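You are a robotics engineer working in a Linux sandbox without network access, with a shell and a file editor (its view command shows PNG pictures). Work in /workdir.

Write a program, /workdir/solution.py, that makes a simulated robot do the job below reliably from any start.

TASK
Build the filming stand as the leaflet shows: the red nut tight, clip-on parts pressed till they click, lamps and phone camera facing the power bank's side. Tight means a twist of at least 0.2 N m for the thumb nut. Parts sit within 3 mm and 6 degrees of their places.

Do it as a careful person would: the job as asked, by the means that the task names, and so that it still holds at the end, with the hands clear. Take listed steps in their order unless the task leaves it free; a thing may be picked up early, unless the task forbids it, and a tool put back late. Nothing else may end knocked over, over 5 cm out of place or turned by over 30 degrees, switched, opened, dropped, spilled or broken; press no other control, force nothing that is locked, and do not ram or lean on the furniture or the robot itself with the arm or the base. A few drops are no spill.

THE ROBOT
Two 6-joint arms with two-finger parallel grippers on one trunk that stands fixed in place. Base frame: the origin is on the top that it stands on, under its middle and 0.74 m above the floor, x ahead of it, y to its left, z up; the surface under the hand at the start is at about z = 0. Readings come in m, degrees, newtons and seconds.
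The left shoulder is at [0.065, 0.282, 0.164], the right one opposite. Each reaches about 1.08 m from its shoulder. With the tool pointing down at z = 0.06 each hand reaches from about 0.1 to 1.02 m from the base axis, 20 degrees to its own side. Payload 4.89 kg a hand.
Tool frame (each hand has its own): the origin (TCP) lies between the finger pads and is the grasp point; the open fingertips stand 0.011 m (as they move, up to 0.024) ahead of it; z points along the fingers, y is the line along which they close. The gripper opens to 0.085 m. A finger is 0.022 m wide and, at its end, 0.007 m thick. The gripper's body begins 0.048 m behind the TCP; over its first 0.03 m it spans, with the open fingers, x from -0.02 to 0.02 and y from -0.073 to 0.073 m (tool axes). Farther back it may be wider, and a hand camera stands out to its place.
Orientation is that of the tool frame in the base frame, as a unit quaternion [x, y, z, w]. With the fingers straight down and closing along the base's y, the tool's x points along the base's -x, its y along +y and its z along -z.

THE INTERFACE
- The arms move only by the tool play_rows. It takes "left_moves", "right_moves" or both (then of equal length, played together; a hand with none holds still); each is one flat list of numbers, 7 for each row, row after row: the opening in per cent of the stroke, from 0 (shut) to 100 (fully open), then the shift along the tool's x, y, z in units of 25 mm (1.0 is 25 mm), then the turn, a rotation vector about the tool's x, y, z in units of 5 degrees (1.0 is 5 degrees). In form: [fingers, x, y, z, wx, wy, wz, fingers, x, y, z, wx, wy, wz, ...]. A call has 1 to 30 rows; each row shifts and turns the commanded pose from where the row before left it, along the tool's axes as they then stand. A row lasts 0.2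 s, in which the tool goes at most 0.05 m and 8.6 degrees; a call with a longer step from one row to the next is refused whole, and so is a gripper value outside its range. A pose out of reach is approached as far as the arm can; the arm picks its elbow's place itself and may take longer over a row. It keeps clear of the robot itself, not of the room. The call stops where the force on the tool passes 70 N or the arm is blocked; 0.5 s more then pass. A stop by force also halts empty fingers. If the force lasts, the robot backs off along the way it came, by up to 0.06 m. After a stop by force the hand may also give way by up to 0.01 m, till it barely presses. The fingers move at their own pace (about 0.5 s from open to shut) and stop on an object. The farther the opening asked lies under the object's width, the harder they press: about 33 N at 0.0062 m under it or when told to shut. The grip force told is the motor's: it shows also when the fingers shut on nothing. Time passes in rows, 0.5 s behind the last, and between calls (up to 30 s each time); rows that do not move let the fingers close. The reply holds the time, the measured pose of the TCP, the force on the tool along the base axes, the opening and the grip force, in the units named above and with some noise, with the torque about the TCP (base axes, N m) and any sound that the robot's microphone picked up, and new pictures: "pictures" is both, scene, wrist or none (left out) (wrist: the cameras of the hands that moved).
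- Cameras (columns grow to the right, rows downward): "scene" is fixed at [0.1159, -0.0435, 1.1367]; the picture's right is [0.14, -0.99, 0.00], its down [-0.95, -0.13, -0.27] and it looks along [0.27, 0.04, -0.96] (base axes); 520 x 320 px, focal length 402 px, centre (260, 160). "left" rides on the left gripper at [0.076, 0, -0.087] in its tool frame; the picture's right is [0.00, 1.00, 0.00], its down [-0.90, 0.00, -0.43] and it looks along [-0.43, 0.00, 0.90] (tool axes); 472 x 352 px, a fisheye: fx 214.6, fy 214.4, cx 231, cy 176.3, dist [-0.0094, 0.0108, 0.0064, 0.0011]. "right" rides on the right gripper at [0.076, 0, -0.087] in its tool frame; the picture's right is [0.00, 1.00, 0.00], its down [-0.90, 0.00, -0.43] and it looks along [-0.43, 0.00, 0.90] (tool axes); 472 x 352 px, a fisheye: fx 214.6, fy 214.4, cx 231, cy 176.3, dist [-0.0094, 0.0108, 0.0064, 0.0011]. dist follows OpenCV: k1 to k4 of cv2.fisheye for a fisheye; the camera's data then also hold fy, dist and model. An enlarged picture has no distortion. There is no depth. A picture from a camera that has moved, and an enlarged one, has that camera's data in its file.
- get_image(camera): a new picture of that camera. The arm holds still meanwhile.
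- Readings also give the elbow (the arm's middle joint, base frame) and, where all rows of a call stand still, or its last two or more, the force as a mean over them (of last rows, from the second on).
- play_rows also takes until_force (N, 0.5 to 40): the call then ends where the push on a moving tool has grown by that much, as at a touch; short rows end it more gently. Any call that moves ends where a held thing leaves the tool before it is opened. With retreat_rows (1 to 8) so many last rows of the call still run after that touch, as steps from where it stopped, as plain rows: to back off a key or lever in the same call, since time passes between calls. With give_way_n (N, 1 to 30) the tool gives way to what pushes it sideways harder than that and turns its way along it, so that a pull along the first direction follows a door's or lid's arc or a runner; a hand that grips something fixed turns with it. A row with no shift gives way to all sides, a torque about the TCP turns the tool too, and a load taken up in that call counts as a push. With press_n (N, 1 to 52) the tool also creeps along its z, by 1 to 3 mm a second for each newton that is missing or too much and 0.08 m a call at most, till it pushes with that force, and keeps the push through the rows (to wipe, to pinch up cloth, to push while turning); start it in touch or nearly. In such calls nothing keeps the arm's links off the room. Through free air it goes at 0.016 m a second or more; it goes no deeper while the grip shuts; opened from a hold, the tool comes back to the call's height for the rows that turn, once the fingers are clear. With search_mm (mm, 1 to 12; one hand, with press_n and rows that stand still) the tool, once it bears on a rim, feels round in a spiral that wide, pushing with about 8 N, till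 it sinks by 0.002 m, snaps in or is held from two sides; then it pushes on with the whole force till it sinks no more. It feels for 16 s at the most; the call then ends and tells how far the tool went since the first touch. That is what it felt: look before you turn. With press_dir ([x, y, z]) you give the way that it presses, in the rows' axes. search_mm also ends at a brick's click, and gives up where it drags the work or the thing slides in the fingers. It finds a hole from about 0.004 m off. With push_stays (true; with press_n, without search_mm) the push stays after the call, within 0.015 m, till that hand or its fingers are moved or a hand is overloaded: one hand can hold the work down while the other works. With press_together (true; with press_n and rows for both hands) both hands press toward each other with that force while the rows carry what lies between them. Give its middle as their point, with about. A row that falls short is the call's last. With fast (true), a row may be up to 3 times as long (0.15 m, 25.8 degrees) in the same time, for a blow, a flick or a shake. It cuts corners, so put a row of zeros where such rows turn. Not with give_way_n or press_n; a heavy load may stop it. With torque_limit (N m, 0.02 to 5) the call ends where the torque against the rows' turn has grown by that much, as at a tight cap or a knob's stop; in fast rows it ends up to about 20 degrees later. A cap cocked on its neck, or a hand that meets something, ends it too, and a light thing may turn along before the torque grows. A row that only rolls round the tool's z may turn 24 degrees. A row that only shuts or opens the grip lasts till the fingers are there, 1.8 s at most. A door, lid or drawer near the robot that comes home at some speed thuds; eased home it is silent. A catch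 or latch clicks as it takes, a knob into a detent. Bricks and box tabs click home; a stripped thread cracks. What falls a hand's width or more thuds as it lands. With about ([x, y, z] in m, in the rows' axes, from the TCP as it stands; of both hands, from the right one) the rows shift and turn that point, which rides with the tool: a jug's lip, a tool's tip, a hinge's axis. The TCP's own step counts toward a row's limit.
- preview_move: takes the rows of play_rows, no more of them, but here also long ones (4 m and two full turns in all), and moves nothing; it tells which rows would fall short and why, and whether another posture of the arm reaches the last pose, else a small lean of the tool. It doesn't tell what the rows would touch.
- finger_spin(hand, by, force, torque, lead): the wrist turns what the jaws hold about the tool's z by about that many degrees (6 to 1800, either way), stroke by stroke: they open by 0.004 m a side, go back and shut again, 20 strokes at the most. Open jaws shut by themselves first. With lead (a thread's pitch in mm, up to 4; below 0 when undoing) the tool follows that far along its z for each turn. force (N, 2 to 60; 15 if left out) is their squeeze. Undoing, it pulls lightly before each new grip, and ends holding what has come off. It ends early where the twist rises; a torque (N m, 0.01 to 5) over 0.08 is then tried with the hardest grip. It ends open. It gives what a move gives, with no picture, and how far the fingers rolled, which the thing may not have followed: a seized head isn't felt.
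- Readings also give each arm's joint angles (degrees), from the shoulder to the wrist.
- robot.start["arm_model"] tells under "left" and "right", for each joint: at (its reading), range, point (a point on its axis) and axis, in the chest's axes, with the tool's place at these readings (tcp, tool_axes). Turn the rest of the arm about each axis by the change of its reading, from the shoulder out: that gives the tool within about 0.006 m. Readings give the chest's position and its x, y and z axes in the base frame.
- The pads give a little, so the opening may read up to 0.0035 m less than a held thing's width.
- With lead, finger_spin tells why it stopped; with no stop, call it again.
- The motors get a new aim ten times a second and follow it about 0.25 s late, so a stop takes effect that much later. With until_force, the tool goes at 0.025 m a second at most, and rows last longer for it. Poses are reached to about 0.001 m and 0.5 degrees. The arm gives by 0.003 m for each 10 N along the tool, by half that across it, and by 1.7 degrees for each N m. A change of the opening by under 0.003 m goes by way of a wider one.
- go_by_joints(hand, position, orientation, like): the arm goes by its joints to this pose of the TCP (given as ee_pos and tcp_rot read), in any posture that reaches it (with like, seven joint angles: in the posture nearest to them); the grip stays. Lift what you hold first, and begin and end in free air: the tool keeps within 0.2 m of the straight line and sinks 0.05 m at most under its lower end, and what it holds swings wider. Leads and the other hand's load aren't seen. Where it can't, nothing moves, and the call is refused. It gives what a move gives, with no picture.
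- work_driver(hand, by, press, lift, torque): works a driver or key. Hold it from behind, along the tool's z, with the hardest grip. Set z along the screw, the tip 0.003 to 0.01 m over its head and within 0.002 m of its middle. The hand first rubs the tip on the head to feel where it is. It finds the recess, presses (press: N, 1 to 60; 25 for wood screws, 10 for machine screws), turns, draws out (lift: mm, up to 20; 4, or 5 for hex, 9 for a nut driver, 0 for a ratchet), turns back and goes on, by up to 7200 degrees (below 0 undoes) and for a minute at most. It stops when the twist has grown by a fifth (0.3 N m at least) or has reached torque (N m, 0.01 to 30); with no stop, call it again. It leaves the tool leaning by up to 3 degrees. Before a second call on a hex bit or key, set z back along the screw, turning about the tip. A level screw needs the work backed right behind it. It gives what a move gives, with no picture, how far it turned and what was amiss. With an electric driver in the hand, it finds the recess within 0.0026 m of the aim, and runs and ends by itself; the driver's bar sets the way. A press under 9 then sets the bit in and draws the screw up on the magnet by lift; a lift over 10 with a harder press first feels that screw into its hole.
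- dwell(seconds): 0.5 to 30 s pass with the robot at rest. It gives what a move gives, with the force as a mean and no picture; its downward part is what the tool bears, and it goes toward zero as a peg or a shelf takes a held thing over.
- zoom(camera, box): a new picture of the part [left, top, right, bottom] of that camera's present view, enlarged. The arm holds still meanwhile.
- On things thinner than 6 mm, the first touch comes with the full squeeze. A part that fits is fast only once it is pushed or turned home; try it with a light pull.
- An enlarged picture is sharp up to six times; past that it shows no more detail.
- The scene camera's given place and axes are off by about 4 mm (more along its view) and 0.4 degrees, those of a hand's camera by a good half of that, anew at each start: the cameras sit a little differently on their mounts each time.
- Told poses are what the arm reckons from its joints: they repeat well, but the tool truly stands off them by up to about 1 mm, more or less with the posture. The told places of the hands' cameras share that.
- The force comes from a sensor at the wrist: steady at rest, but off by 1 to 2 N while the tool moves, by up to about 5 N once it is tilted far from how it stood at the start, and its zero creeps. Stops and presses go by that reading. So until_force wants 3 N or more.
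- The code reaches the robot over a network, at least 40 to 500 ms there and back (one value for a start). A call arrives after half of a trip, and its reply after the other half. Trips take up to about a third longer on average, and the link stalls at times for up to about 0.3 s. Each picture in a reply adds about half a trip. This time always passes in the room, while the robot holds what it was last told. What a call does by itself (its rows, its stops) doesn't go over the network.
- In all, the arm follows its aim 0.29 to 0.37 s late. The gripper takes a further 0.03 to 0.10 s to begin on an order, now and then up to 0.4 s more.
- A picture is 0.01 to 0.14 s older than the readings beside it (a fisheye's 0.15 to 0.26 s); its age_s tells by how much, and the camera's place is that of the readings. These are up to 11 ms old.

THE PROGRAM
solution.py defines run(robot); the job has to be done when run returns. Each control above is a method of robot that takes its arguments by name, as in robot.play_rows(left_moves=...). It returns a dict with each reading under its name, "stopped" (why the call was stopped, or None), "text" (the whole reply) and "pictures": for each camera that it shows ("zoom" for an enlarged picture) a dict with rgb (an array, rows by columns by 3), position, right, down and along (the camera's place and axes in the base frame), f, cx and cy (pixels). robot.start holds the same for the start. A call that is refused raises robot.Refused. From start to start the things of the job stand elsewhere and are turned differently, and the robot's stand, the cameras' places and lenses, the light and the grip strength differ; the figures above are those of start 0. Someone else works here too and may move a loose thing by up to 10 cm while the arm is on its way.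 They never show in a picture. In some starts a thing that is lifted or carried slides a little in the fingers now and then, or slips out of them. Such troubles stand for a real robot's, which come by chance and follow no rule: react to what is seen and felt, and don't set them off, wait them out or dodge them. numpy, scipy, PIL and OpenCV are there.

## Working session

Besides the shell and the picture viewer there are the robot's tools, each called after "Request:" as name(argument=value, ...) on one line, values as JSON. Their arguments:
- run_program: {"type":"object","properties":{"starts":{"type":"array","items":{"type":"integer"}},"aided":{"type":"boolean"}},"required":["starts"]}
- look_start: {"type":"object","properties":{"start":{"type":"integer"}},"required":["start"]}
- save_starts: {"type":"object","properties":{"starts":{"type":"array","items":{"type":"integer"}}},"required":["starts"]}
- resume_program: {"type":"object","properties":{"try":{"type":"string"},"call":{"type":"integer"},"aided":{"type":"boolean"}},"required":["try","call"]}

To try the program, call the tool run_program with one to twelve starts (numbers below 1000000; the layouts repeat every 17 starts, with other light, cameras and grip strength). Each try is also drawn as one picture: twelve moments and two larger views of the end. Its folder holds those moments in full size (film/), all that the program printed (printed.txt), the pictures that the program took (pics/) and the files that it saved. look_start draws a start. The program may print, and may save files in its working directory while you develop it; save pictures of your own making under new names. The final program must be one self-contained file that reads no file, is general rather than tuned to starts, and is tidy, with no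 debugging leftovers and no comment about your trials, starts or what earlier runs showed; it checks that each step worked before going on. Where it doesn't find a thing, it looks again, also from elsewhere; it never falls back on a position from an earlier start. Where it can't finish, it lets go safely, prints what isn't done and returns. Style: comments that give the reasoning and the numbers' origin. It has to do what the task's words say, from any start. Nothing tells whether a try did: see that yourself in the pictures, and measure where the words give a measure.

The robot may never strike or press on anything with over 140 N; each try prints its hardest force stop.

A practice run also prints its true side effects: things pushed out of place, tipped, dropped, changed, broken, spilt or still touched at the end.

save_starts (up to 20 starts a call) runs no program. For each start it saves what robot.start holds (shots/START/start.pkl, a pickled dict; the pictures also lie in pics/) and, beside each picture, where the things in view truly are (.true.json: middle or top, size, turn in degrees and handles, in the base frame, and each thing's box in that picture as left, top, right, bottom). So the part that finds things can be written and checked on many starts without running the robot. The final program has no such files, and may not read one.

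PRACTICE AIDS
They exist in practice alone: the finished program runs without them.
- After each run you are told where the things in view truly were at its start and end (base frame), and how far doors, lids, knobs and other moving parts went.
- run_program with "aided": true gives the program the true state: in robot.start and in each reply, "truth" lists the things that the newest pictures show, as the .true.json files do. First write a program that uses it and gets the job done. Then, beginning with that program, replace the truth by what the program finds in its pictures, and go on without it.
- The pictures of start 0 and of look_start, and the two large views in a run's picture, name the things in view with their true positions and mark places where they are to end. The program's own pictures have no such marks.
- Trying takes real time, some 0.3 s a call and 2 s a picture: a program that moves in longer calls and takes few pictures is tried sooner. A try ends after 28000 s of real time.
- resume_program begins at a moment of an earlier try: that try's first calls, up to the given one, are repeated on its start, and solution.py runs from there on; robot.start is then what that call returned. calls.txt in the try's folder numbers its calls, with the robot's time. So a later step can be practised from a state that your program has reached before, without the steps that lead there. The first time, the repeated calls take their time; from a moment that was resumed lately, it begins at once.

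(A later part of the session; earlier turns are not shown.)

```bash
cd /workdir; cat dev/p2_shape.py dev/p3_view.py
```

```text
# ----------------------------------------------------------------------------
# Shapes: unions of boxes and upright round solids, given in mm
# ----------------------------------------------------------------------------

def box(x0, x1, y0, y1, z0, z1, tint, bevel=0.6):
    return dict(lo=np.array([x0, y0, z0]) * MM, hi=np.array([x1, y1, z1]) * MM,
                tint=tint, bevel=bevel * MM, radii=None)


def disc(x, y, radius, z0, z1, tint, top=None):
    """A cylinder, or a cone's frustum if the top radius is given."""
    top = radius if top is None else top
    r = min(radius, top)
    solid = box(x - r, x + r, y - r, y + r, z0, z1, tint, 0)
    solid["radii"] = (radius * MM, top * MM)
    return solid


def dome(radius, z, tint):
    """Half a ball. Thin discs inside it stand in for its bulk; its only edge is its outline."""
    heights = radius * np.array([0, 0.1, 0.4, 0.65, 0.85, 0.98])
    discs = [dict(disc(0, 0, np.sqrt(radius ** 2 - top ** 2), z + low, z + top, tint), bevel=None)
             for low, top in zip(heights, heights[1:])]
    discs[0]["ball"] = radius * MM
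    return discs


def frame(x, y, outer, inner, z0, z1, tint):
    """Four walls round a rectangular hole; the sizes are half widths."""
    (ox, oy), (ix, iy) = outer, inner
    return [box(x - ox, x + ox, y - oy, y - iy, z0, z1, tint, 0.3),
            box(x - ox, x + ox, y + iy, y + oy, z0, z1, tint, 0.3),
            box(x - ox, x - ix, y - iy, y + iy, z0, z1, tint, 0.3),
            box(x + ix, x + ox, y - iy, y + iy, z0, z1, tint, 0.3)]


def bore(x, y, radius, z, up=1):
    """The rim of a round hole in a level face that looks up (1) or down (-1)."""
    return np.array([x, y, z]) * MM, radius * MM, up


class Shape:
    """What a thing hides, what it bumps into and which edges it shows."""

    def __init__(self, solids, bores=(), spacing=1.5):
        self.solids, self.bores, self.spacing = solids, bores, spacing * MM
        self.lo = np.array([s["lo"] for s in solids])
        self.hi = np.array([s["hi"] for s in solids])
        self.round = np.array([s["radii"] is not None for s in solids])
        self.mid, self.half = (self.lo + self.hi) / 2, (self.hi - self.lo) / 2
        self.low, self.high = self.lo.min(0), self.hi.max(0)
        self.centre = (self.low + self.high) / 2
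        self.reach = np.linalg.norm(self.high - self.centre)
        self.tints = np.array([s["tint"] for s in solids])
        self.sharp = None

    def distance(self, points):
        """Signed distance of points (own frame) from the surface."""
        d = points[:, None] - self.mid
        q = np.abs(d) - self.half
        if self.round.any():
            ring = np.hypot(d[:, self.round, 0], d[:, self.round, 1]) - self.half[self.round, 0]
            q[:, self.round, 0], q[:, self.round, 1] = ring, -1.0
        return (np.linalg.norm(np.maximum(q, 0), axis=2) + np.minimum(q.max(2), 0)).min(1)

    def first_hit(self, eye, points, shrink=0.25 * MM):
        """For each line from the eye to a point (own frame): the share of it that
        lies before the first solid (inf if it meets none), and that solid."""
        d = (points - eye)[:, None]
        d = np.where(np.abs(d) < 1e-9, 1e-9, d)
        a, b = (self.lo + shrink - eye) / d, (self.hi - shrink - eye) / d
        enter, leave = np.minimum(a, b), np.maximum(a, b)
        if self.round.any():
            o = (eye - self.mid[self.round])[:, :2]
            dd = (d[..., :2] ** 2).sum(2)
            near = -(d[..., :2] * o).sum(2) / dd
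            room = near ** 2 - ((o ** 2).sum(1) - (self.half[self.round, 0] - shrink) ** 2) / dd
            span = np.where(room > 0, np.sqrt(np.abs(room)), -1e3)
            enter[:, self.round, :2] = (near - span)[..., None]
            leave[:, self.round, :2] = (near + span)[..., None]
        enter, leave = enter.max(2), leave.min(2)
        enter = np.where((enter < leave) & (leave > 0), enter, np.inf)
        return enter.min(1), enter.argmin(1)

    def hides(self, eye, points, shrink=0.25 * MM):
        return self.first_hit(eye, points, shrink)[0] < 1

    def _sharp_edges(self):
        """Points on the outward edges, each with its two faces' normals and its bevel."""
        rows = []
        for s in self.solids:
            mid, half = (s["lo"] + s["hi"]) / 2, (s["hi"] - s["lo"]) / 2
            if s["radii"] is None:
                for k, a, b in itertools.product(range(3), (-1, 1), (-1, 1)):
                    along, n1, n2 = np.eye(3)[k], a * np.eye(3)[k - 1], b * np.eye(3)[k - 2]
                    count = int(2 * half[k] / self.spacing)
                    for t in (np.arange(count) - (count - 1) / 2) * self.spacing:
                        rows.append([*(mid + (n1 + n2) * half + t * along), *n1, *n2, s["bevel"]])
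            elif s["bevel"] is not None:
                for radius, up in zip(s["radii"], (-1, 1)):
                    for n in self._circle(radius):
                        rows.append([*(mid + radius * n + (0, 0, up * half[2])), *n, 0, 0, up, 0])
        rows = np.array(rows)
        # An edge is real where the three quarters round it are empty.
        p, n1, n2 = rows[:, :3], rows[:, 3:6], rows[:, 6:9]
        step = 0.2 * MM
        real = np.all([self.distance(p + step * (a * n1 + b * n2)) > 0
                       for a, b in ((1, 1), (1, -1), (-1, 1))], axis=0)
        rims = [[*(mid + radius * n), *-n, 0, 0, up, 0]
                for mid, radius, up in self.bores for n in self._circle(radius)]
        return np.vstack([rows[real]] + rims)

    def _circle(self, radius):
        angles = np.linspace(0, 2 * np.pi, max(8, int(2 * np.pi * radius / self.spacing)), endpoint=False)
        return np.stack([np.cos(angles), np.sin(angles), 0 * angles], axis=1)

    def edges(self, eye):
        """The edge points seen from the eye (own frame): places, tangents and
        whether each is an outline rather than a crease between two seen faces."""
        if self.sharp is None:
            self.sharp = self._sharp_edges()
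        p, n1, n2, bevel = np.split(self.sharp, [3, 6, 9], axis=1)
        sight = unit(eye - p)
        c1, c2 = (sight * n1).sum(1, keepdims=True), (sight * n2).sum(1, keepdims=True)
        outline = c1 * c2 < 0
        # On a rounded edge the outline lies where the sight line grazes it.
        graze = unit(np.abs(c2) * n1 + np.abs(c1) * n2)
        p = p + bevel * (np.where(outline, graze, unit(n1 + n2)) - n1 - n2)
        probe = self.sharp[:, :3] + 0.1 * MM * (n1 + n2)
        facing = np.maximum(c1, c2)[:, 0] > 0.03
        found = [(p[facing], np.cross(n1, n2)[facing], outline[facing, 0], probe[facing])]
        for s in self.solids:
            off = eye - (*(s["lo"] + s["hi"])[:2] / 2, s["lo"][2])
            if "ball" in s:
                radius, towards = s["ball"], unit(off)
                sine, across = radius / np.linalg.norm(off), unit(np.cross(off, (0.01, 0, 1)))
                n = sine * towards + np.sqrt(1 - sine ** 2) * self._circle(radius) @ [across, np.cross(towards, across), towards]
                n = n[n[:, 2] > 0]
                q = eye - off + radius * n
                found.append((q, unit(np.cross(towards, n)), np.ones(len(n), bool), q + 0.1 * MM * n))
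            if s["radii"] is None or s["bevel"] is None:
                continue
            (r0, r1), height = s["radii"], s["hi"][2] - s["lo"][2]
            cosine = (r0 + (r1 - r0) * off[2] / height) / max(np.hypot(off[0], off[1]), 1e-9)
            count = int(height / self.spacing)
            if abs(cosine) >= 1 or not count:
                continue
            share = ((np.arange(count) + 0.5) / count)[:, None]
            for way in (-1, 1):
                angle = np.arctan2(off[1], off[0]) + way * np.arccos(cosine)
                n = np.array([np.cos(angle), np.sin(angle), 0])
                line = (r1 - r0) * n + (0, 0, height)
                q = eye - off + r0 * n + share * line
                found.append((q, np.tile(unit(line), (count, 1)), np.ones(count, bool), q + 0.1 * MM * n))
        p, tangent, outline, probe = (np.concatenate(column) for column in zip(*found))
        seen = ~self.hides(eye, probe, shrink=0.0)
        return p[seen], tangent[seen], outline[seen]

    def skin(self, spacing):
        """Points spread over the surface."""
        points = []
        for s in self.solids:
            axes = [np.linspace(a, b, max(2, int((b - a) / spacing) + 2)) for a, b in zip(s["lo"], s["hi"])]
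            grid = np.stack(np.meshgrid(*axes), -1).reshape(-1, 3)
            grid = grid[((grid == s["lo"]) | (grid == s["hi"])).any(1)]
            if s["radii"] is not None:
                mid = (s["lo"] + s["hi"])[:2] / 2
                d = grid[:, :2] - mid
                grid[:, :2] = mid + unit(d) * np.abs(d).max(1, keepdims=True)
            points.append(grid)
        points = np.vstack(points)
        return points[self.distance(points) > -0.1 * MM]


# ----------------------------------------------------------------------------
# Pictures, and fitting a shape's edges to them
# ----------------------------------------------------------------------------

def camera_pose(picture):
    axes = np.array([picture["right"], picture["down"], picture["along"]]).T
    return pose(picture["position"], Rotation.from_matrix(axes).as_rotvec())


class View:
    """One enlarged (hence undistorted) picture with its camera."""

    def __init__(self, picture, T, screens):
        self.rgb, self.T, self.eye = picture["rgb"], T, T[:3, 3]
        self.f = picture["f"]
        self.centre = np.array([picture["cx"], picture["cy"]]) - 0.5
        self.size = np.array(self.rgb.shape[1::-1])
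        # (shape, pose) pairs of the robot that may stand in the way
        self.screens, self.known = screens, {}
        # The gamma lifts the creases of the near-black parts out of the grain.
        self.soft = cv2.GaussianBlur((self.rgb.astype(np.float32) / 255) ** 0.6, (0, 0), 0.8)

    def project(self, points):
        local = apply(inv(self.T), points)
        return local[..., :2] / np.maximum(local[..., 2:], 1e-3) * self.f + self.centre

    def inside(self, pixels, border=2):
        return ((pixels > border) & (pixels < self.size - 1 - border)).all(-1)

    def shows(self, centres, reach):
        """Whether things of this reach about these centres are at least partly in the picture."""
        depth = (centres - self.eye) @ self.T[:3, 2]
        return self.inside(self.project(centres), -0.7 * reach * self.f / np.maximum(depth, 0.05)[..., None]) & (depth > 0.03)

    def blocked(self, points, others=()):
        """Which points the robot or the other things hide."""
        return hidden(self.eye, points, self.screens + list(others), 1.0 * MM)

    def rays(self):
        """For every third pixel, the point at a depth of 1 m."""
        columns, rows = np.meshgrid(*[np.arange(1, n, 3) for n in self.size])
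        return apply(self.T, np.dstack([(np.dstack([columns, rows]) - self.centre) / self.f, np.ones(rows.shape)]))

    def depths(self, things, margin):
        """For each of the rays, the depth at which it meets any of these things, grown by the margin."""
        depths = np.full(self.rays.shape[:2], np.inf, np.float32)
        for shape, T in things:
            key = shape, T.tobytes(), margin
                near = in_line(self.eye, self.rays, shape, T, margin)
                self.known[key] = near, shape.first_hit(apply(inv(T), self.eye), apply(inv(T), self.rays[near]), -margin)[0]
            near, depth = self.known[key]
            depths[near] = np.minimum(depths[near], depth)
        return depths

    def enlarged(self, coarse):
        return np.repeat(np.repeat(np.pad(coarse, (0, 1), "edge"), 3, 0), 3, 1)[:self.size[1], :self.size[0]]

    def backdrop(self, others):
        """A picture of the depth beyond which the robot or these things hide all; 0 round its rim."""
        depths = np.minimum(self.depths(self.screens, 4 * MM), self.depths(others, 0.0))
        return np.pad(self.enlarged(depths)[1:-1, 1:-1], 1)

    def open_table(self, others=()):
        """A picture that is True where the table is seen, away from the robot and these things."""
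        rays = self.rays - self.eye
        x, y, _ = (self.eye + rays * self.eye[2] / np.maximum(-rays[..., 2:], 0.05)).transpose(2, 0, 1)
        free = np.isinf(self.depths(self.screens + list(others), 4 * MM))
        return self.enlarged(free & (x > -0.02) & (x < 0.85) & (abs(y) < 0.63))

    def creases(self):
        """For each direction, a picture of how surely (0 to 255) a sharp edge runs that way near a pixel."""
        down, right = np.gradient(self.soft, axis=(0, 1))
        steepest, maps = np.sqrt((down ** 2 + right ** 2).sum(2)), []
        sharp = np.maximum(steepest - cv2.blur(steepest, (7, 7)), 0)
        for angle in np.arange(BINS) * np.pi / BINS:
            across = np.linalg.norm(down * np.cos(angle) - right * np.sin(angle), axis=2) / (steepest + 1e-9)
            merit = cv2.GaussianBlur((sharp / (sharp + FAIR_EDGE / 2) * across ** 4).astype(np.float32), (0, 0), 1)
            maps.append(cv2.GaussianBlur(cv2.dilate(merit, np.ones((3, 3))), (0, 0), 1))
        return (255 * np.minimum(2 * np.array(maps), 1)).astype(np.uint8)

    def tints(self):
        """For each tint, a picture of how surely (0 to 255) a pixel has it.

        Exposure and colour cast change from picture to picture, so colours are
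        taken relative to the pale table, the brighter half of what is seen of it."""
        rgb = cv2.GaussianBlur(self.rgb.astype(np.float32), (0, 0), 0.8)
        free = self.open_table()
        table = (rgb[free] if free.mean() > 0.05 else rgb.reshape(-1, 3))[::7]
        table = np.median(table[table.min(1) >= np.median(table.min(1))], axis=0)
        level = np.log(rgb / (table + 1) + 0.06)
        red, green, blue = level.transpose(2, 0, 1)
        chroma = (red - blue) + 1j * (2 * green - red - blue)
        strength = np.abs(chroma)
        # Shadows reach down to 0.6 of the table's brightness, the dark parts up to 0.45.
        dim = ramp(level.max(2), -0.45, -0.72)
        tints = {name: ramp(strength, *span) * ramp(np.abs(np.angle(chroma / np.exp(1j * hue * DEG))) / DEG, 2 * wide, wide)
                 for name, (hue, wide, span) in HUES.items()}
        tints["dark"] = dim * ramp(strength, 0.38, 0.22)
        tints["ink"] = np.maximum(dim, ramp(strength, 0.15, 0.3))
        tints.update(pale=1 - tints["ink"], bright=1 - tints["dark"], glass=1 - tints["purple"])
        # Bare metal mirrors the table; only its fine edges give it away.
        slope = np.hypot(*np.gradient(self.soft.mean(2)))
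        slope = ramp(slope - cv2.blur(slope, (9, 9)), 0.001, 0.005)
        slope[cv2.dilate(cv2.erode(tints["ink"], np.ones((5, 5))), np.ones((11, 11))) > 0.6] = 0
        tints["metal"] = ramp(cv2.GaussianBlur(slope, (0, 0), 0.005 * self.f / self.eye[2]), 0, 0.2)
        return {name: (255 * value).astype(np.uint8) for name, value in tints.items()}


# Hue (degrees), its spread, and the strengths over which a colour comes to count,
# in the plane of log(R/B) and log(G^2/RB)
HUES = {"red": (-37, 12, (0.35, 0.7)), "orange": (11, 7, (0.7, 0.95)), "wood": (7, 10, (0.22, 0.38)),
        "yellow": (33, 8, (0.35, 0.65)), "green": (95, 20, (0.25, 0.5)), "blue": (188, 15, (0.12, 0.25)),
        "purple": (252, 18, (0.18, 0.36))}


def ramp(value, none, full):
    return np.clip((value - none) / (full - none), 0, 1)


def in_line(eye, points, shape, T, margin):
    """Which of the lines from the eye through the points pass near a shape."""
    to = apply(T, shape.centre) - eye
    return to @ to - (unit(points - eye) @ to) ** 2 < (shape.reach + 2 * margin) ** 2


def hidden(eye, points, things, margin):
    """Which points lie behind any of these (shape, pose) pairs, grown by the margin."""
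    behind = np.zeros(len(points), bool)
    for shape, T in things:
        near = ~behind & in_line(eye, points, shape, T, margin)
        if near.any():
            behind[near] = shape.hides(apply(inv(T), eye), apply(inv(T), points[near]), -margin)
    return behind


def sample(image, pixels):
    """Bilinear values of an image at an array of pixel places."""
    flat_pixels = np.clip(pixels.reshape(-1, 2), -10, 4000).astype(np.float32)
    count = len(flat_pixels)
    padded = np.zeros((count // 512 + 1, 512, 2), np.float32)
    padded.reshape(-1, 2)[:count] = flat_pixels
    values = cv2.remap(image, padded, None, cv2.INTER_LINEAR, borderMode=cv2.BORDER_REPLICATE)
    return values.reshape(-1, *image.shape[2:])[:count].reshape(*pixels.shape[:-1], *image.shape[2:])


class Trace:
    """A shape's visible edge points in one view, and how strong an edge the
    picture shows at each distance across them."""

    def __init__(self, view, shape, T, others, span):
        self.view = view
        local, tangent, outline = shape.edges(apply(inv(T), view.eye))
        points = apply(T, local)
        pixels = view.project(points)
        along = view.project(points + MM * tangent @ T[:3, :3].T) - pixels
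        self.scale = view.f / np.linalg.norm(apply(T, shape.centre) - view.eye)  # pixels per m
        length = np.linalg.norm(along, axis=1) / (self.scale * MM)
        keep = view.inside(pixels) & (length > 0.3)
        self.framed = int(keep.sum())
        keep[keep] = ~view.blocked(points[keep], others)
        self.local, self.points, self.pixels = local[keep], points[keep], pixels[keep]
        self.outline = outline[keep]
        along = unit(along[keep])
        self.normal = along[:, ::-1] * (1, -1)
        # Foreshortened edges and creases say less than outlines seen square on.
        self.weight = np.minimum(length[keep], 1) * np.where(self.outline, 1.0, 0.5)
        self.radius = int(np.clip(span * self.scale, 3, 90)) + 1
        across = np.arange(-self.radius - 1, self.radius + 2)[None, :, None] * self.normal[:, None]
        run = min(2.0, 0.6 * MM * self.scale)
        profile = sum(sample(view.soft, (self.pixels + k * run * along)[:, None] + across)
                      for k in (-1, 0, 1)) / 3
        self.slope = np.linalg.norm(profile[:, 2:] - profile[:, :-2], axis=2) / 2

    def pull(self, motions):
        """Pixels across each edge for a unit of each motion (6-vectors: shift, turn about the origin)."""
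        columns = [self.view.project(self.points + 1e-4 * (m[:3] + np.cross(m[3:], self.points))) - self.pixels
                   for m in motions]
        return np.stack([(c * self.normal).sum(1) / 1e-4 for c in columns], axis=1)

    def merit(self):
        """0 to 1 at each distance: a clear edge counts no more than a fair one, and
        only near the crest of its slope, so that a soft shadow counts little."""
        floor = np.median(self.slope, axis=1, keepdims=True) if self.radius > 8 else 0.0
        crest = cv2.dilate(self.slope, np.ones((1, 5), np.uint8))
        rise = np.maximum(self.slope - floor, 0)
        return rise / (rise + FAIR_EDGE) * (self.slope / (crest + 1e-9)) ** 2

    def nearest(self, width):
        """The distance to the most likely edge about each point, and its merit."""
        s = self.slope
        crest = np.zeros(s.shape, bool)
        crest[:, 1:-1] = (s[:, 1:-1] >= s[:, :-2]) & (s[:, 1:-1] > s[:, 2:])
        offsets = np.arange(-self.radius, self.radius + 1)
        k = np.clip((crest * np.sqrt(s) * np.exp(-0.5 * (offsets / width) ** 2)).argmax(1), 1, len(offsets) - 2)
        rows = np.arange(len(s))
        a, b, c = s[rows, k - 1], s[rows, k], s[rows, k + 1]
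        shift = np.clip(0.5 * (a - c) / np.minimum(a - 2 * b + c, -1e-9), -0.5, 0.5)
        return offsets[k] + shift, crest[rows, k] * b ** 2 / (b ** 2 + FAIR_EDGE ** 2)


# The grain's slope is about 0.004 of full scale a pixel, a faint crease's 0.015.
FAIR_EDGE = 0.012


def freedoms(axes, **spans):
    """Motions along (x, y, z) and about (rx, ry, rz) the axes of a pose, each
    with how far it is searched."""
    motions = []
    for name in spans:
        axis = axes[:3, "xyz".index(name[-1])]
        motions.append([*axis, 0, 0, 0] if len(name) == 1 else [*np.cross(axes[:3, 3], axis), *axis])
    return np.array(motions), np.array(list(spans.values()), float)


def nudge(T, motion, pivot):
    """T after a motion, taken as a true turn about the pivot."""
    shift = motion[:3] + np.cross(motion[3:], pivot)
    return pose(pivot + shift, motion[3:]) @ pose(-pivot) @ T


class Fit:
    """The pose at which a shape's edges lie on those of the pictures.

    The first three freedoms are searched on a grid, then all are refined by
    robust least squares. score is the share of the outline that lies on an edge;
    support the same for just those edges that fix the first or else the second
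    freedom (a bar that is off lengthwise still has its long edges right); seen
    the share of the shape's edge points that were in plain view."""

    def __init__(self, shape, T, views, free, others=(), searched=3):
        self.shape, self.T, self.views, self.others = shape, T, views, others
        self.motions, self.spans = free
        self.gone = np.zeros(len(self.spans))
        corners = apply(T, list(itertools.product(*zip(shape.low, shape.high))))
        # How far a unit of each motion moves the shape's farthest corner
        self.lever = np.array([np.linalg.norm(m[:3] + np.cross(m[3:], corners), axis=1).max()
                               for m in self.motions])
        self.score = self.support = self.seen = 0.0
        self.traces = []
        spans = self.spans[:searched]
        while (spans * self.lever[:searched]).max(initial=0) > 1.2 * MM:
            spans = self._search(spans)
        for width in (1.2, 0.8, 0.5, 0.4):
            self._refine(width * MM)

    def _trace(self, span):
        traces = [Trace(view, self.shape, self.T, self.others, span) for view in self.views]
        self.traces = [t for t in traces if len(t.points) > 5]
        return self.traces

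    def _step(self, amounts):
        self.gone += amounts
        self.T = nudge(self.T, amounts @ self.motions, apply(self.T, self.shape.centre))

    def _search(self, spans):
        count = len(spans)
        lengths = spans * self.lever[:count]
        cell = max(lengths.max() / 7, 0.4 * MM)
        axes = [np.linspace(-s, s, 2 * int(np.ceil(n / cell)) + 1) for s, n in zip(spans, lengths)]
        grid = np.stack(np.meshgrid(*axes), -1).reshape(-1, count)
        total = -0.02 * (((grid + self.gone[:count]) / self.spans[:count]) ** 2).mean(1)
        traces = self._trace(np.linalg.norm(lengths))
        for trace in traces:
            blur = max(0.6 * cell * trace.scale, 0.7)
            merit = cv2.dilate(trace.merit(), np.ones((1, 2 * int(blur * 0.7) + 1), np.uint8))
            merit = cv2.GaussianBlur(merit, (2 * int(2 * blur) + 1, 1), 0.6 * blur)
            rows = np.arange(0, len(merit), len(merit) // 250 + 1)
            at = np.rint(grid @ trace.pull(self.motions[:count])[rows].T).astype(int) + trace.radius
            hits = merit[rows, np.clip(at, 0, 2 * trace.radius)]
            total += hits @ trace.weight[rows] / trace.weight[rows].sum() / len(traces)
        self._step(np.pad(grid[total.argmax()], (0, len(self.spans) - count)))
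        return np.minimum(spans, 2.0 * cell / self.lever[:count])

    def _refine(self, width):
        # The spans serve as a weak prior, which holds what the pictures can't tell.
        stiff = np.diag(1 / self.spans ** 2)
        rows, gaps, weights, widths = [], [], [], []
        for trace in self._trace(3 * width):
            tolerance = max(width * trace.scale, 0.9)
            trace.gap, trace.sure = trace.nearest(tolerance)
            rows.append(trace.pull(self.motions) / trace.scale)
            gaps.append(trace.gap / trace.scale)
            weights.append(trace.sure * trace.weight)
            widths.append(np.full(len(trace.gap), tolerance / trace.scale))
        if not rows:
            self.score = self.support = self.seen = 0.0
            return
        J, gap, weight, width = (np.concatenate(c) for c in (rows, gaps, weights, widths))
        step = np.zeros(len(self.spans))
        for _ in range(4):
            # Neighbouring points share their errors, so each counts as good to 3 widths only.
            w = weight / (1 + ((gap - J @ step) / width) ** 2) ** 2 / (3 * width) ** 2
            normal = J.T @ (w[:, None] * J) + stiff
            step = np.linalg.solve(normal, J.T @ (w * gap) - stiff @ self.gone)
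        self._step(step)
        self.doubt = np.sqrt(np.diag(np.linalg.inv(normal)))
        full = np.concatenate([t.weight for t in self.traces])
        on_edge = weight * np.exp(-0.5 * ((gap - J @ step) / width) ** 2)
        self.score = float(on_edge.sum() / full.sum())
        self.support = float((on_edge @ J[:, :2] ** 2 / (full @ J[:, :2] ** 2)).min())
        self.seen = max(len(t.points) / len(self.shape.edges(apply(inv(self.T), t.view.eye))[0])
                        for t in self.traces)
```

```bash
cd /workdir; cat dev/spy.py dev/x_basic.py dev/flow.py dev/fake.py dev/truth.py dev/det.py dev/ed.py | head -c 20000
```

```text
# ---------------- development only ----------------
import pickle, time, traceback
LOG=open('log.txt','w'); REC=open('rec.pkl','wb'); T0=time.time(); VERBOSE=[False]; LIMIT=[3300,2200]
def log(*a):
    LOG.write(' '.join(map(str,a))+'\n'); LOG.flush()
def rec(**k): pickle.dump(k,REC); REC.flush()
def r1(v,k=1): return np.round(np.asarray(v,float),k).tolist()
def things_of(t): return sum([v if isinstance(v,list) else v['things'] for v in t.values()],[]) if isinstance(t,dict) else t
class Spy:
    def __init__(s,robot):
        s.r=robot; s.start=robot.start; s.Refused=robot.Refused; s.n=0; s.last_truth=[]; s.note(robot.start); s.keys=set(robot.start)
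        rec(kind='start',start={k:v for k,v in robot.start.items()})
    def note(s,reply):
        if reply.get('truth'): s.last_truth=things_of(reply['truth'])
    def __getattr__(s,name):
        f=getattr(s.r,name)
        def call(**k):
            if time.time()-T0>LIMIT[0] or s.n>LIMIT[1]: raise TimeoutError(f'{time.time()-T0:.0f}s {s.n} calls')
            r=f(**k); s.n+=1; s.note(r)
            o={a:(r1(b,2) if isinstance(b,(list,tuple,np.ndarray,float)) else b) for a,b in k.items() if not a.endswith('moves')}
            new={k for k in set(r)-s.keys if not any(w in k for w in ('times','row','joints allow','mean','heard','taken'))}; s.keys|=new
            if new: log('   new keys',{a:str(r[a])[:80] for a in new if a!='truth'})
            heard=[str(r['heard'])] if r.get('heard') else []
            if name in('play_rows','dwell'):
                h='left' if 'left_moves' in k else 'right'
                rec(kind='move',n=s.n,hand=h,opts=o,t=r['t'],pos=r[h+'_ee_pos'],rot=r[h+'_tcp_rot'],F=r.get(h+'_mean force',r[h+'_wrist_force']),M=r[h+'_torque'],w=r[h+'_opening'],stopped=r['stopped'],heard=r.get('heard'),rows=k.get(h+'_moves'))
                if r['stopped'] or heard or 'search_mm' in k or VERBOSE[0]:
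                    log(f"   #{s.n} t{r['t']:.0f} {h[0]} {o or ''} p{r1(np.array(r[h+'_ee_pos'])/MM)} F{r1(r.get(h+'_mean force',r[h+'_wrist_force']))} M{r1(r[h+'_torque'],2)} w{r[h+'_opening']/MM:.1f}",(r['stopped'] or '').replace('the force on the tool changed by as much as was asked','touch').replace(f' ({h} hand)','').split('; the commanded')[0],[x[:200] for x in heard] or '')
                if 'search_mm' in k: log('      ',[l[:300] for l in r['text'].split('\n') if not l.startswith(('left','right','truth','chest','t:'))][:6])
            elif heard: log(f'   #{s.n} {name} heard',heard)
            return r
        return call
def diff(A,B,axes=None):
    """B relative to A: shift mm, turn deg, in the axes"""
    R=(A if axes is None else axes)[:3,:3]
    return f"{r1(R.T@(B[:3,3]-A[:3,3])/MM)} {r1(R.T@A[:3,:3]@turn_of(inv(A)@B)/DEG)}"
def scene_state(room): return dict(T={n:t.T for n,t in room.things.items()},missing={n:t.missing for n,t in room.things.items()},host={n:t.host and t.host.name for n,t in room.things.items()})
_take=Eyes.take
def take(self,camera,window):
    v=_take(self,camera,window); v.n=self.robot.n
    rec(kind='view',n=v.n,T=v.T,f=v.f,centre=v.centre,camera=camera,truth=self.robot.last_truth,arms={h:{q:w for q,w in a.reply.items() if q.startswith(h)} for h,a in self.room.arms.items()})
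    return v
Eyes.take=take
_fit=Scout.fit; _count=itertools.count()
def fit(self,thing,views,axes=None,searched=3,**spans):
    before=thing.T; fit=_fit(self,thing,views,axes,searched,**spans); k=next(_count)
    log(f"  look{k} {thing.name}{' held' if axes is not None else '+' if thing.shape is not self.room.things[thing.name].shape else ''}: {diff(before,fit.T,axes)} score {fit.score:.2f} sup {fit.support:.2f} seen {fit.seen:.2f} f{views[-1].f:.0f}")
    rec(kind='fit',k=k,views=[v.n for v in views],mounts=dict(self.eyes.mounts),name=thing.name,whole=thing is not self.room.things[thing.name],before=before,after=fit.T,spans=spans,axes=axes,searched=searched,**scene_state(self.room))
    return fit
Scout.fit=fit
TRUE={'cast foot':'foot','power bank':'power bank','cross bar':'bar','purple phone':'phone','blue filter':'blue filter','orange filter':'orange filter','square column':'column','thumb nut':'nut','phone cradle':'cradle','video lamp':'lamp','microphone':'microphone','foam windshield':'windshield','leaflet':'leaflet','slotted block':'block','bar rest':'bar rest'}
def brief(ts,kind): return [(t['centre'],t['yaw'],'tilt',t.get('tilt'),t['foot_top_z']) for t in ts if TRUE.get(t['name'])==kind]
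_spot=Scout.spot
def spot(self,thing,views,area=TABLE):
    state=scene_state(self.room); merit=[]
    global locate; _locate=locate
    def l2(*a,**k): r=_locate(*a,**k); merit.append(r[0]); return r
    locate=l2
    try: ok=_spot(self,thing,views,area)
    finally: locate=_locate
    rec(kind='spot',views=[v.n for v in views],mounts=dict(self.eyes.mounts),name=thing.name,area=area,ok=ok,after=thing.T,**state)
    msg=f"  spot {thing.name} {max(merit):.2f} {ok} {r1(thing.centre,3) if ok else ''} yaw {yaw_of(thing.T)/DEG if ok else 0:.0f} lean {lean_of(thing.T)/DEG if ok else 0:.0f}"
    truth=self.room.robot.r.start.get('truth')
    if area is TABLE and truth and 'true_poses' in globals():
        tr=true_poses(things_of(truth)); W=[tr[n] for n in tr if n==thing.name or (thing.kind=='lamp' and 'lamp' in n)]
        if W:
            if thing.kind=='lamp' and not ok:
                W=[max(W,key=lambda W:min([1]+[np.linalg.norm(W[:3,3]-t.T[:3,3]) for t in self.room.things.values() if t.kind=='lamp' and not t.missing]))]
            W=min(W,key=lambda W:np.linalg.norm(W[:3,3]-thing.T[:3,3])) if ok else W[0]
            sym=360/{'bar rest':2}.get(thing.kind,TURNS.get(thing.kind,1))
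            d=np.linalg.norm(apply(W,thing.shape.centre)-thing.centre)/MM if ok else 999
            a=0 if not ok or thing.shape.round.all() else ((yaw_of(thing.T)-yaw_of(W))/DEG+sym/2)%sym-sym/2
            if d>4 and thing.kind!='leaflet' or abs(a)>4 or d>15:
                log(msg,f'*** WRONG {d:.0f} mm {a:.0f} deg')
                if globals().get('SUBST') and thing.kind not in('bar',): self.room.shift(thing,W); ok=True
            return ok
    log(msg); return ok
Scout.spot=spot
def traced(cls,name,before=None,after=None):
    f=getattr(cls,name)
    def g(self,*a,**k):
        if before: before(self,*a,**k)
        r=f(self,*a,**k)
        if after: after(self,r,*a,**k)
        return r
    setattr(cls,name,g)
traced(Builder,'grasp',after=lambda b,r,arm,th,grip: log(f'  picked {th.name} {arm.hand} tilt {grip.tilt/DEG:.0f} w{arm.width/MM:.1f} F{r1(arm.force)}'))
traced(Builder,'put_down',after=lambda b,r,*a: log('  put down'))
traced(Builder,'mount',before=lambda b,th: (log('==',th.name,'call',b.robot.n,f'{time.time()-T0:.0f}s clicks',b.clicks()),save_state(b,th.name.replace(' ',''))))
_insert=Builder.insert
def insert(self,arm,home,*a):
    try: return _insert(self,arm,home,*a)
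    finally: log(f'  inserted: off {diff(home,arm.T,np.eye(4))}')
Builder.insert=insert
BUILDER=[]
import builtins
def print(*a):
    log('!!',*a); builtins.print(*a)
    if BUILDER and 'truth' in BUILDER[0].robot.r.start:
        b=BUILDER[0]; b.robot.get_image(camera='scene'); save_state(b,f'trouble{b.robot.n}')
        for t in b.things.values():
            if t.missing: log('   truth',t.name,brief(b.robot.last_truth,t.kind),'noted',None if t.T is None else r1(t.centre,3))
def save_state(b,name):
    room=b.room
    pickle.dump(dict(scene_state(room),mounts=b.scout.eyes.mounts,call=b.robot.n,sounds={h:a.sounds for h,a in room.arms.items()},
        start={k:v for k,v in b.robot.start.items() if k!='pictures'}|{'pictures':{c:dict(p,rgb=np.zeros_like(p['rgb'])) for c,p in b.robot.start['pictures'].items()}},
        arms={h:(a.order,a.load and a.load.name,a.hold,a.width) for h,a in room.arms.items()}),open(f'state_{name}.pkl','wb'))
def begin(robot):
    """a Builder, restored from STATE if this is a resumed try"""
    robot=Spy(robot)
    if 'STATE' not in globals():
        BUILDER.append(Builder(robot)); return BUILDER[0]
    import base64,zlib
    st=pickle.loads(zlib.decompress(base64.b64decode(STATE))); robot.start=st['start']; robot.n=st['call']; rec(kind='start',start=st['start'])
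    b=Builder(robot); room=b.room; room.least_swing={}; BUILDER.append(b)
    now=robot.dwell(seconds=0.5)
    for k,t in room.things.items(): t.T=st['T'][k]; t.host=room.things.get(st['host'][k]); t.missing=st['missing'][k]
    for h,a in room.arms.items():
        a.order,load,a.hold,a.width=st['arms'][h]; a.load=room.things.get(load); a.read(now); a.aim=a.T; a.sounds=st['sounds'][h]
    b.scout.eyes.mounts.update(st['mounts']); b.scout.survey=lambda: None
    return b
SUBST=True
traced(Builder,'screw_down',before=lambda *a: VERBOSE.__setitem__(0,True),after=lambda *a: VERBOSE.__setitem__(0,False))
def _after(b,r,th):
    arm=min(b.room.arms.values(),key=lambda a:np.linalg.norm(a.T[:3,3]-th.centre))
    b.scout.fit(th,b.scout.look(arm,th,th.centre),x=0.003,y=0.003,z=0.006,rz=5*DEG,rx=3*DEG,ry=3*DEG)
    log('   truth',brief(b.robot.last_truth,th.kind),'noted',r1(th.centre,4))
traced(Builder,'mount',after=_after)
def run(robot):
    b=begin(robot)
    try:
        b.build(); log('DONE',b.robot.n,f'{time.time()-T0:.0f}s clicks',b.clicks())
    except Trouble as e: print('GAVE UP',e)
    except Exception: log(traceback.format_exc())
"""Whole job offline: kinematics only, vision and contact stubbed. flow.py layouts... (>=100: random layouts)"""
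import sys,time,pickle,traceback; sys.path.insert(0,'/workdir/dev')
import lib as L, fake, numpy as np
from lib import *
import os; PRESS=os.environ.get("PRESS")
LAY=pickle.load(open('/workdir/dev/layouts.pkl','rb'))
def layout(s):
    if s<100: return dict(LAY[s])
    rng=np.random.default_rng(s); base=dict(LAY[s%17]); out={n:base[n] for n in ('leaflet','bar','bar rest','block','phone','blue filter','orange filter')}
    th={n:Thing(n) for n in NAMES}
    for n in ['foot']+[n for n in base if n not in out and n!='foot']:
        for k in range(5000):
            T=flat(rng.uniform(.15,.35),rng.uniform(-.1,.1),0,rng.uniform(-3.14,3.14)) if n=='foot' else flat(rng.uniform(.1,.56),rng.uniform(-.48,.48),0,rng.uniform(-3.14,3.14))
            pts=np.vstack([apply(W,th[m].skin) for m,W in out.items()]+[apply(W,sh.skin(.01)) for sh,W in POST[:1]])*(1,1,0)+(0,0,.002)
            p=apply(T,th[n].skin)
            if shape_gap(th[n].shape,T,pts,within=.05)>(0.02 if k<2000 else 0.005) and np.hypot(p[:,0]-.06,abs(p[:,1])-.42).min()>(0.24 if n=='column' else 0.095): break
        out[n]=T
    return out
def play(s,tweak=None):
    robot=fake.Fake(s%17,L); truth=layout(s); notes=[]
    if tweak: tweak(truth)
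    class S(Scout):
        def spot(self,th,views,area=TABLE): self.room.shift(th,truth[th.name]); return True
        def confirm(self,*a): return True
        def look_in_hand(self,arm): return True
    class B(Builder):
        def grasp(self,arm,th,grip):
            notes.append(f'{th.name[:6]}:{arm.hand[0]}{grip.width/MM:.0f}'+(f'/{grip.tilt/DEG:.0f}' if grip.tilt else ''))
            robot.width[arm.hand]=grip.width; Builder.grasp(self,arm,th,grip)
        def let_go(self,arm,w): Builder.let_go(arm,w); robot.width[arm.hand]=0
        def insert(self,arm,home): arm.follow([home])
        def screw_down(self,arm,home): pass
        def secure(self,s):
            if PRESS: self.press(s[0],0) if s[0].host else 0; self.press(s[1],0) if STEPS[s[1].name].clips else 0
        def sink(self,*a): notes.append("p")
        def put_down(self,arm):
            notes.append('DOWN'); push=arm.push; arm.push=lambda d,f: push(0.01,f); r=Builder.put_down(self,arm); del arm.push; return r
    L.print=lambda *a: notes.append('!!'+' '.join(map(str,a)))
    b=B(robot); b.scout=S(b.room); b.scout.eyes.calibrate=lambda *a: True; t0=time.time()
    try: b.build()
    except Trouble as e: notes.append(f'*** {e}')
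    except Exception: notes.append(traceback.format_exc())
    print(s,f'{time.time()-t0:.0f}s calls {robot.calls}',' '.join(notes),flush=True)
    return b
if __name__=='__main__':
    for s in map(int,sys.argv[1:]): play(s)
"""Kinematic stand-in for the robot (no physics, blank pictures) for planning tests."""
import pickle, json, numpy as np
from scipy.spatial.transform import Rotation
def truth_of(s):
    return sum([json.load(open(f'/workdir/shots/{s}/pics/000_{c}.true.json'))['things'] for c in ('scene','left','right')],[])
class Fake:
    class Refused(Exception): pass
    def __init__(self,s,L):
        self.L=L; self.start=pickle.load(open(f'/workdir/shots/{s}/start.pkl','rb')); self.start['truth']=truth_of(s)
        self.state={k:v for k,v in self.start.items() if k.startswith(('left','right'))}
        self.link={h:L.Linkage(self.start,h) for h in L.HANDS}
        self.T={h:L.pose(self.start[h+'_ee_pos'],Rotation.from_quat(self.start[h+'_tcp_rot']).as_rotvec()) for h in L.HANDS}
        self.in_tool={h:L.inv(self.T[h])@L.camera_pose(self.start['pictures'][h]) for h in L.HANDS}
        self.calls=0; self.rows=0; self.width={h:0 for h in L.HANDS}
    def play_rows(self,left_moves=None,right_moves=None,**o):
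        L=self.L; self.calls+=1
        for h,m in (('left',left_moves),('right',right_moves)):
            if m is None: continue
            m=np.array(m).reshape(-1,7); assert len(m)<=30; self.rows+=len(m)
            for r in m:
                assert np.linalg.norm(r[1:4])*0.025<=0.05 and np.linalg.norm(r[4:])*5<=8.6+(16 if abs(r[4:6]).max()<1e-6 else 0),r
                self.T[h]=self.T[h]@L.pose(r[1:4]*0.025,r[4:]*5*L.DEG)
            q=self.link[h].joints(self.T[h]); assert q is not None,self.T[h]
            self.state[h+'_ee_pos']=list(self.T[h][:3,3]); self.state[h+'_tcp_rot']=list(Rotation.from_matrix(self.T[h][:3,:3]).as_quat())
            self.state[h+'_joint angles']=list(np.insert(q,2,0)/L.DEG); self.state[h+'_opening']=max(self.width[h],m[-1,0]/100*0.085)
        return dict(self.state,stopped=None,text='')
    def preview_move(self,**o): return dict(text='every row is in reach')
    def zoom(self,camera,box):
        T=self.T[camera]@self.in_tool[camera]
        return dict(pictures=dict(zoom=dict(rgb=np.zeros((8,8,3),'uint8'),position=T[:3,3],right=T[:3,0],down=T[:3,1],along=T[:3,2],f=300,cx=4,cy=4)))
TRUE={"cast foot":"foot","power bank":"power bank","cross bar":"bar","purple phone":"phone","blue filter":"blue filter","orange filter":"orange filter","square column":"column","thumb nut":"nut","phone cradle":"cradle","video lamp":"lamp","microphone":"microphone","foam windshield":"windshield","leaflet":"leaflet","slotted block":"block","bar rest":"bar rest"}
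def true_poses(things):
    out={}
    seen=set()
    for t in things:
        key=(t['name'],tuple(t['centre']))
        if key in seen or t['name'] not in TRUE: continue
        seen.add(key)
        k=TRUE[t['name']]; c=t['centre']
        T=flat(c[0],c[1],t['foot_top_z'][0],t['yaw']*DEG)
        if k=='lamp':
            T=T@pose((0,0.0038,0)); k='left lamp' if 'left lamp' not in out else 'right lamp'
        if k=='leaflet': T=T@pose((0,-0.0945,0.002),(55*DEG,0,0))
        if k=='bar': T[2,3]=c[2]-0.01
        out[k]=T
    return out

"""det.py [sets]: the survey's detection on the saved views"""
import sys,time; sys.path.insert(0,'/workdir/dev')
import lib as L, data, numpy as np
from lib import *
SYM={'column':90,'cradle':180,'power bank':180,'blue filter':180,'orange filter':180,'bar rest':180}
def error(th,T,truth):
    ts=[truth['left lamp'],truth['right lamp']] if th.kind=='lamp' else [truth[th.name]]
    W=min(ts,key=lambda W:np.linalg.norm(W[:3,3]-T[:3,3])); sym=SYM.get(th.name,360)
    d=np.linalg.norm((apply(W,th.shape.centre)-apply(T,th.shape.centre)))/MM
    return d,0 if th.shape.round.all() else ((yaw_of(T)-yaw_of(W))/DEG+sym/2)%sym-sym/2,W
def test(s):
    room,scout,views,truth=data.load(s,L); t0=time.time(); line=[]; merits=[]
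    for n in SEARCH_ORDER:
        th=room.things[n]; rt,m,T=locate(th,views,room.around(th),scout.whereabouts(th),RESTS.get(th.kind,[np.eye(4)]))
        if n not in truth: 
            if T is not None: room.shift(th,T)
            continue
        d,a,W=error(th,T,truth) if T is not None else (999,0,truth[n])
        if d>(15 if n=='leaflet' else 4) or abs(a)>4 or m<FOUND: line.append(f'{n} {m:.2f} r{rt:.2f} {d:.0f}mm {a:.0f}d')
        else: merits.append((round(float(m),2),n,round(float(rt),2)))
        room.shift(th,T if d<6 or n=='bar' else W)
    print(s,f'L{s%17} {time.time()-t0:.0f}s','; '.join(line),'| low',sorted(merits)[:2],flush=True)
if __name__=='__main__':
    for s in list(map(int,sys.argv[1:])) or data.ALL: test(s)
def sub(path,old,new,count=1):
    s=open('/workdir/dev/'+path).read(); assert s.count(old)>=1,(path,old[:60]); assert count!=1 or s.count(old)==1,(path,'many',old[:60])
    open('/workdir/dev/'+path,'w').write(s.replace(old,new))
def cut(path,start,end,new=''):
    s=open('/workdir/dev/'+path).read(); a=s.index(start); b=len(s) if end is None else s.index(end,a)
    open('/workdir/dev/'+path,'w').write(s[:a]+new+s[b:])
```

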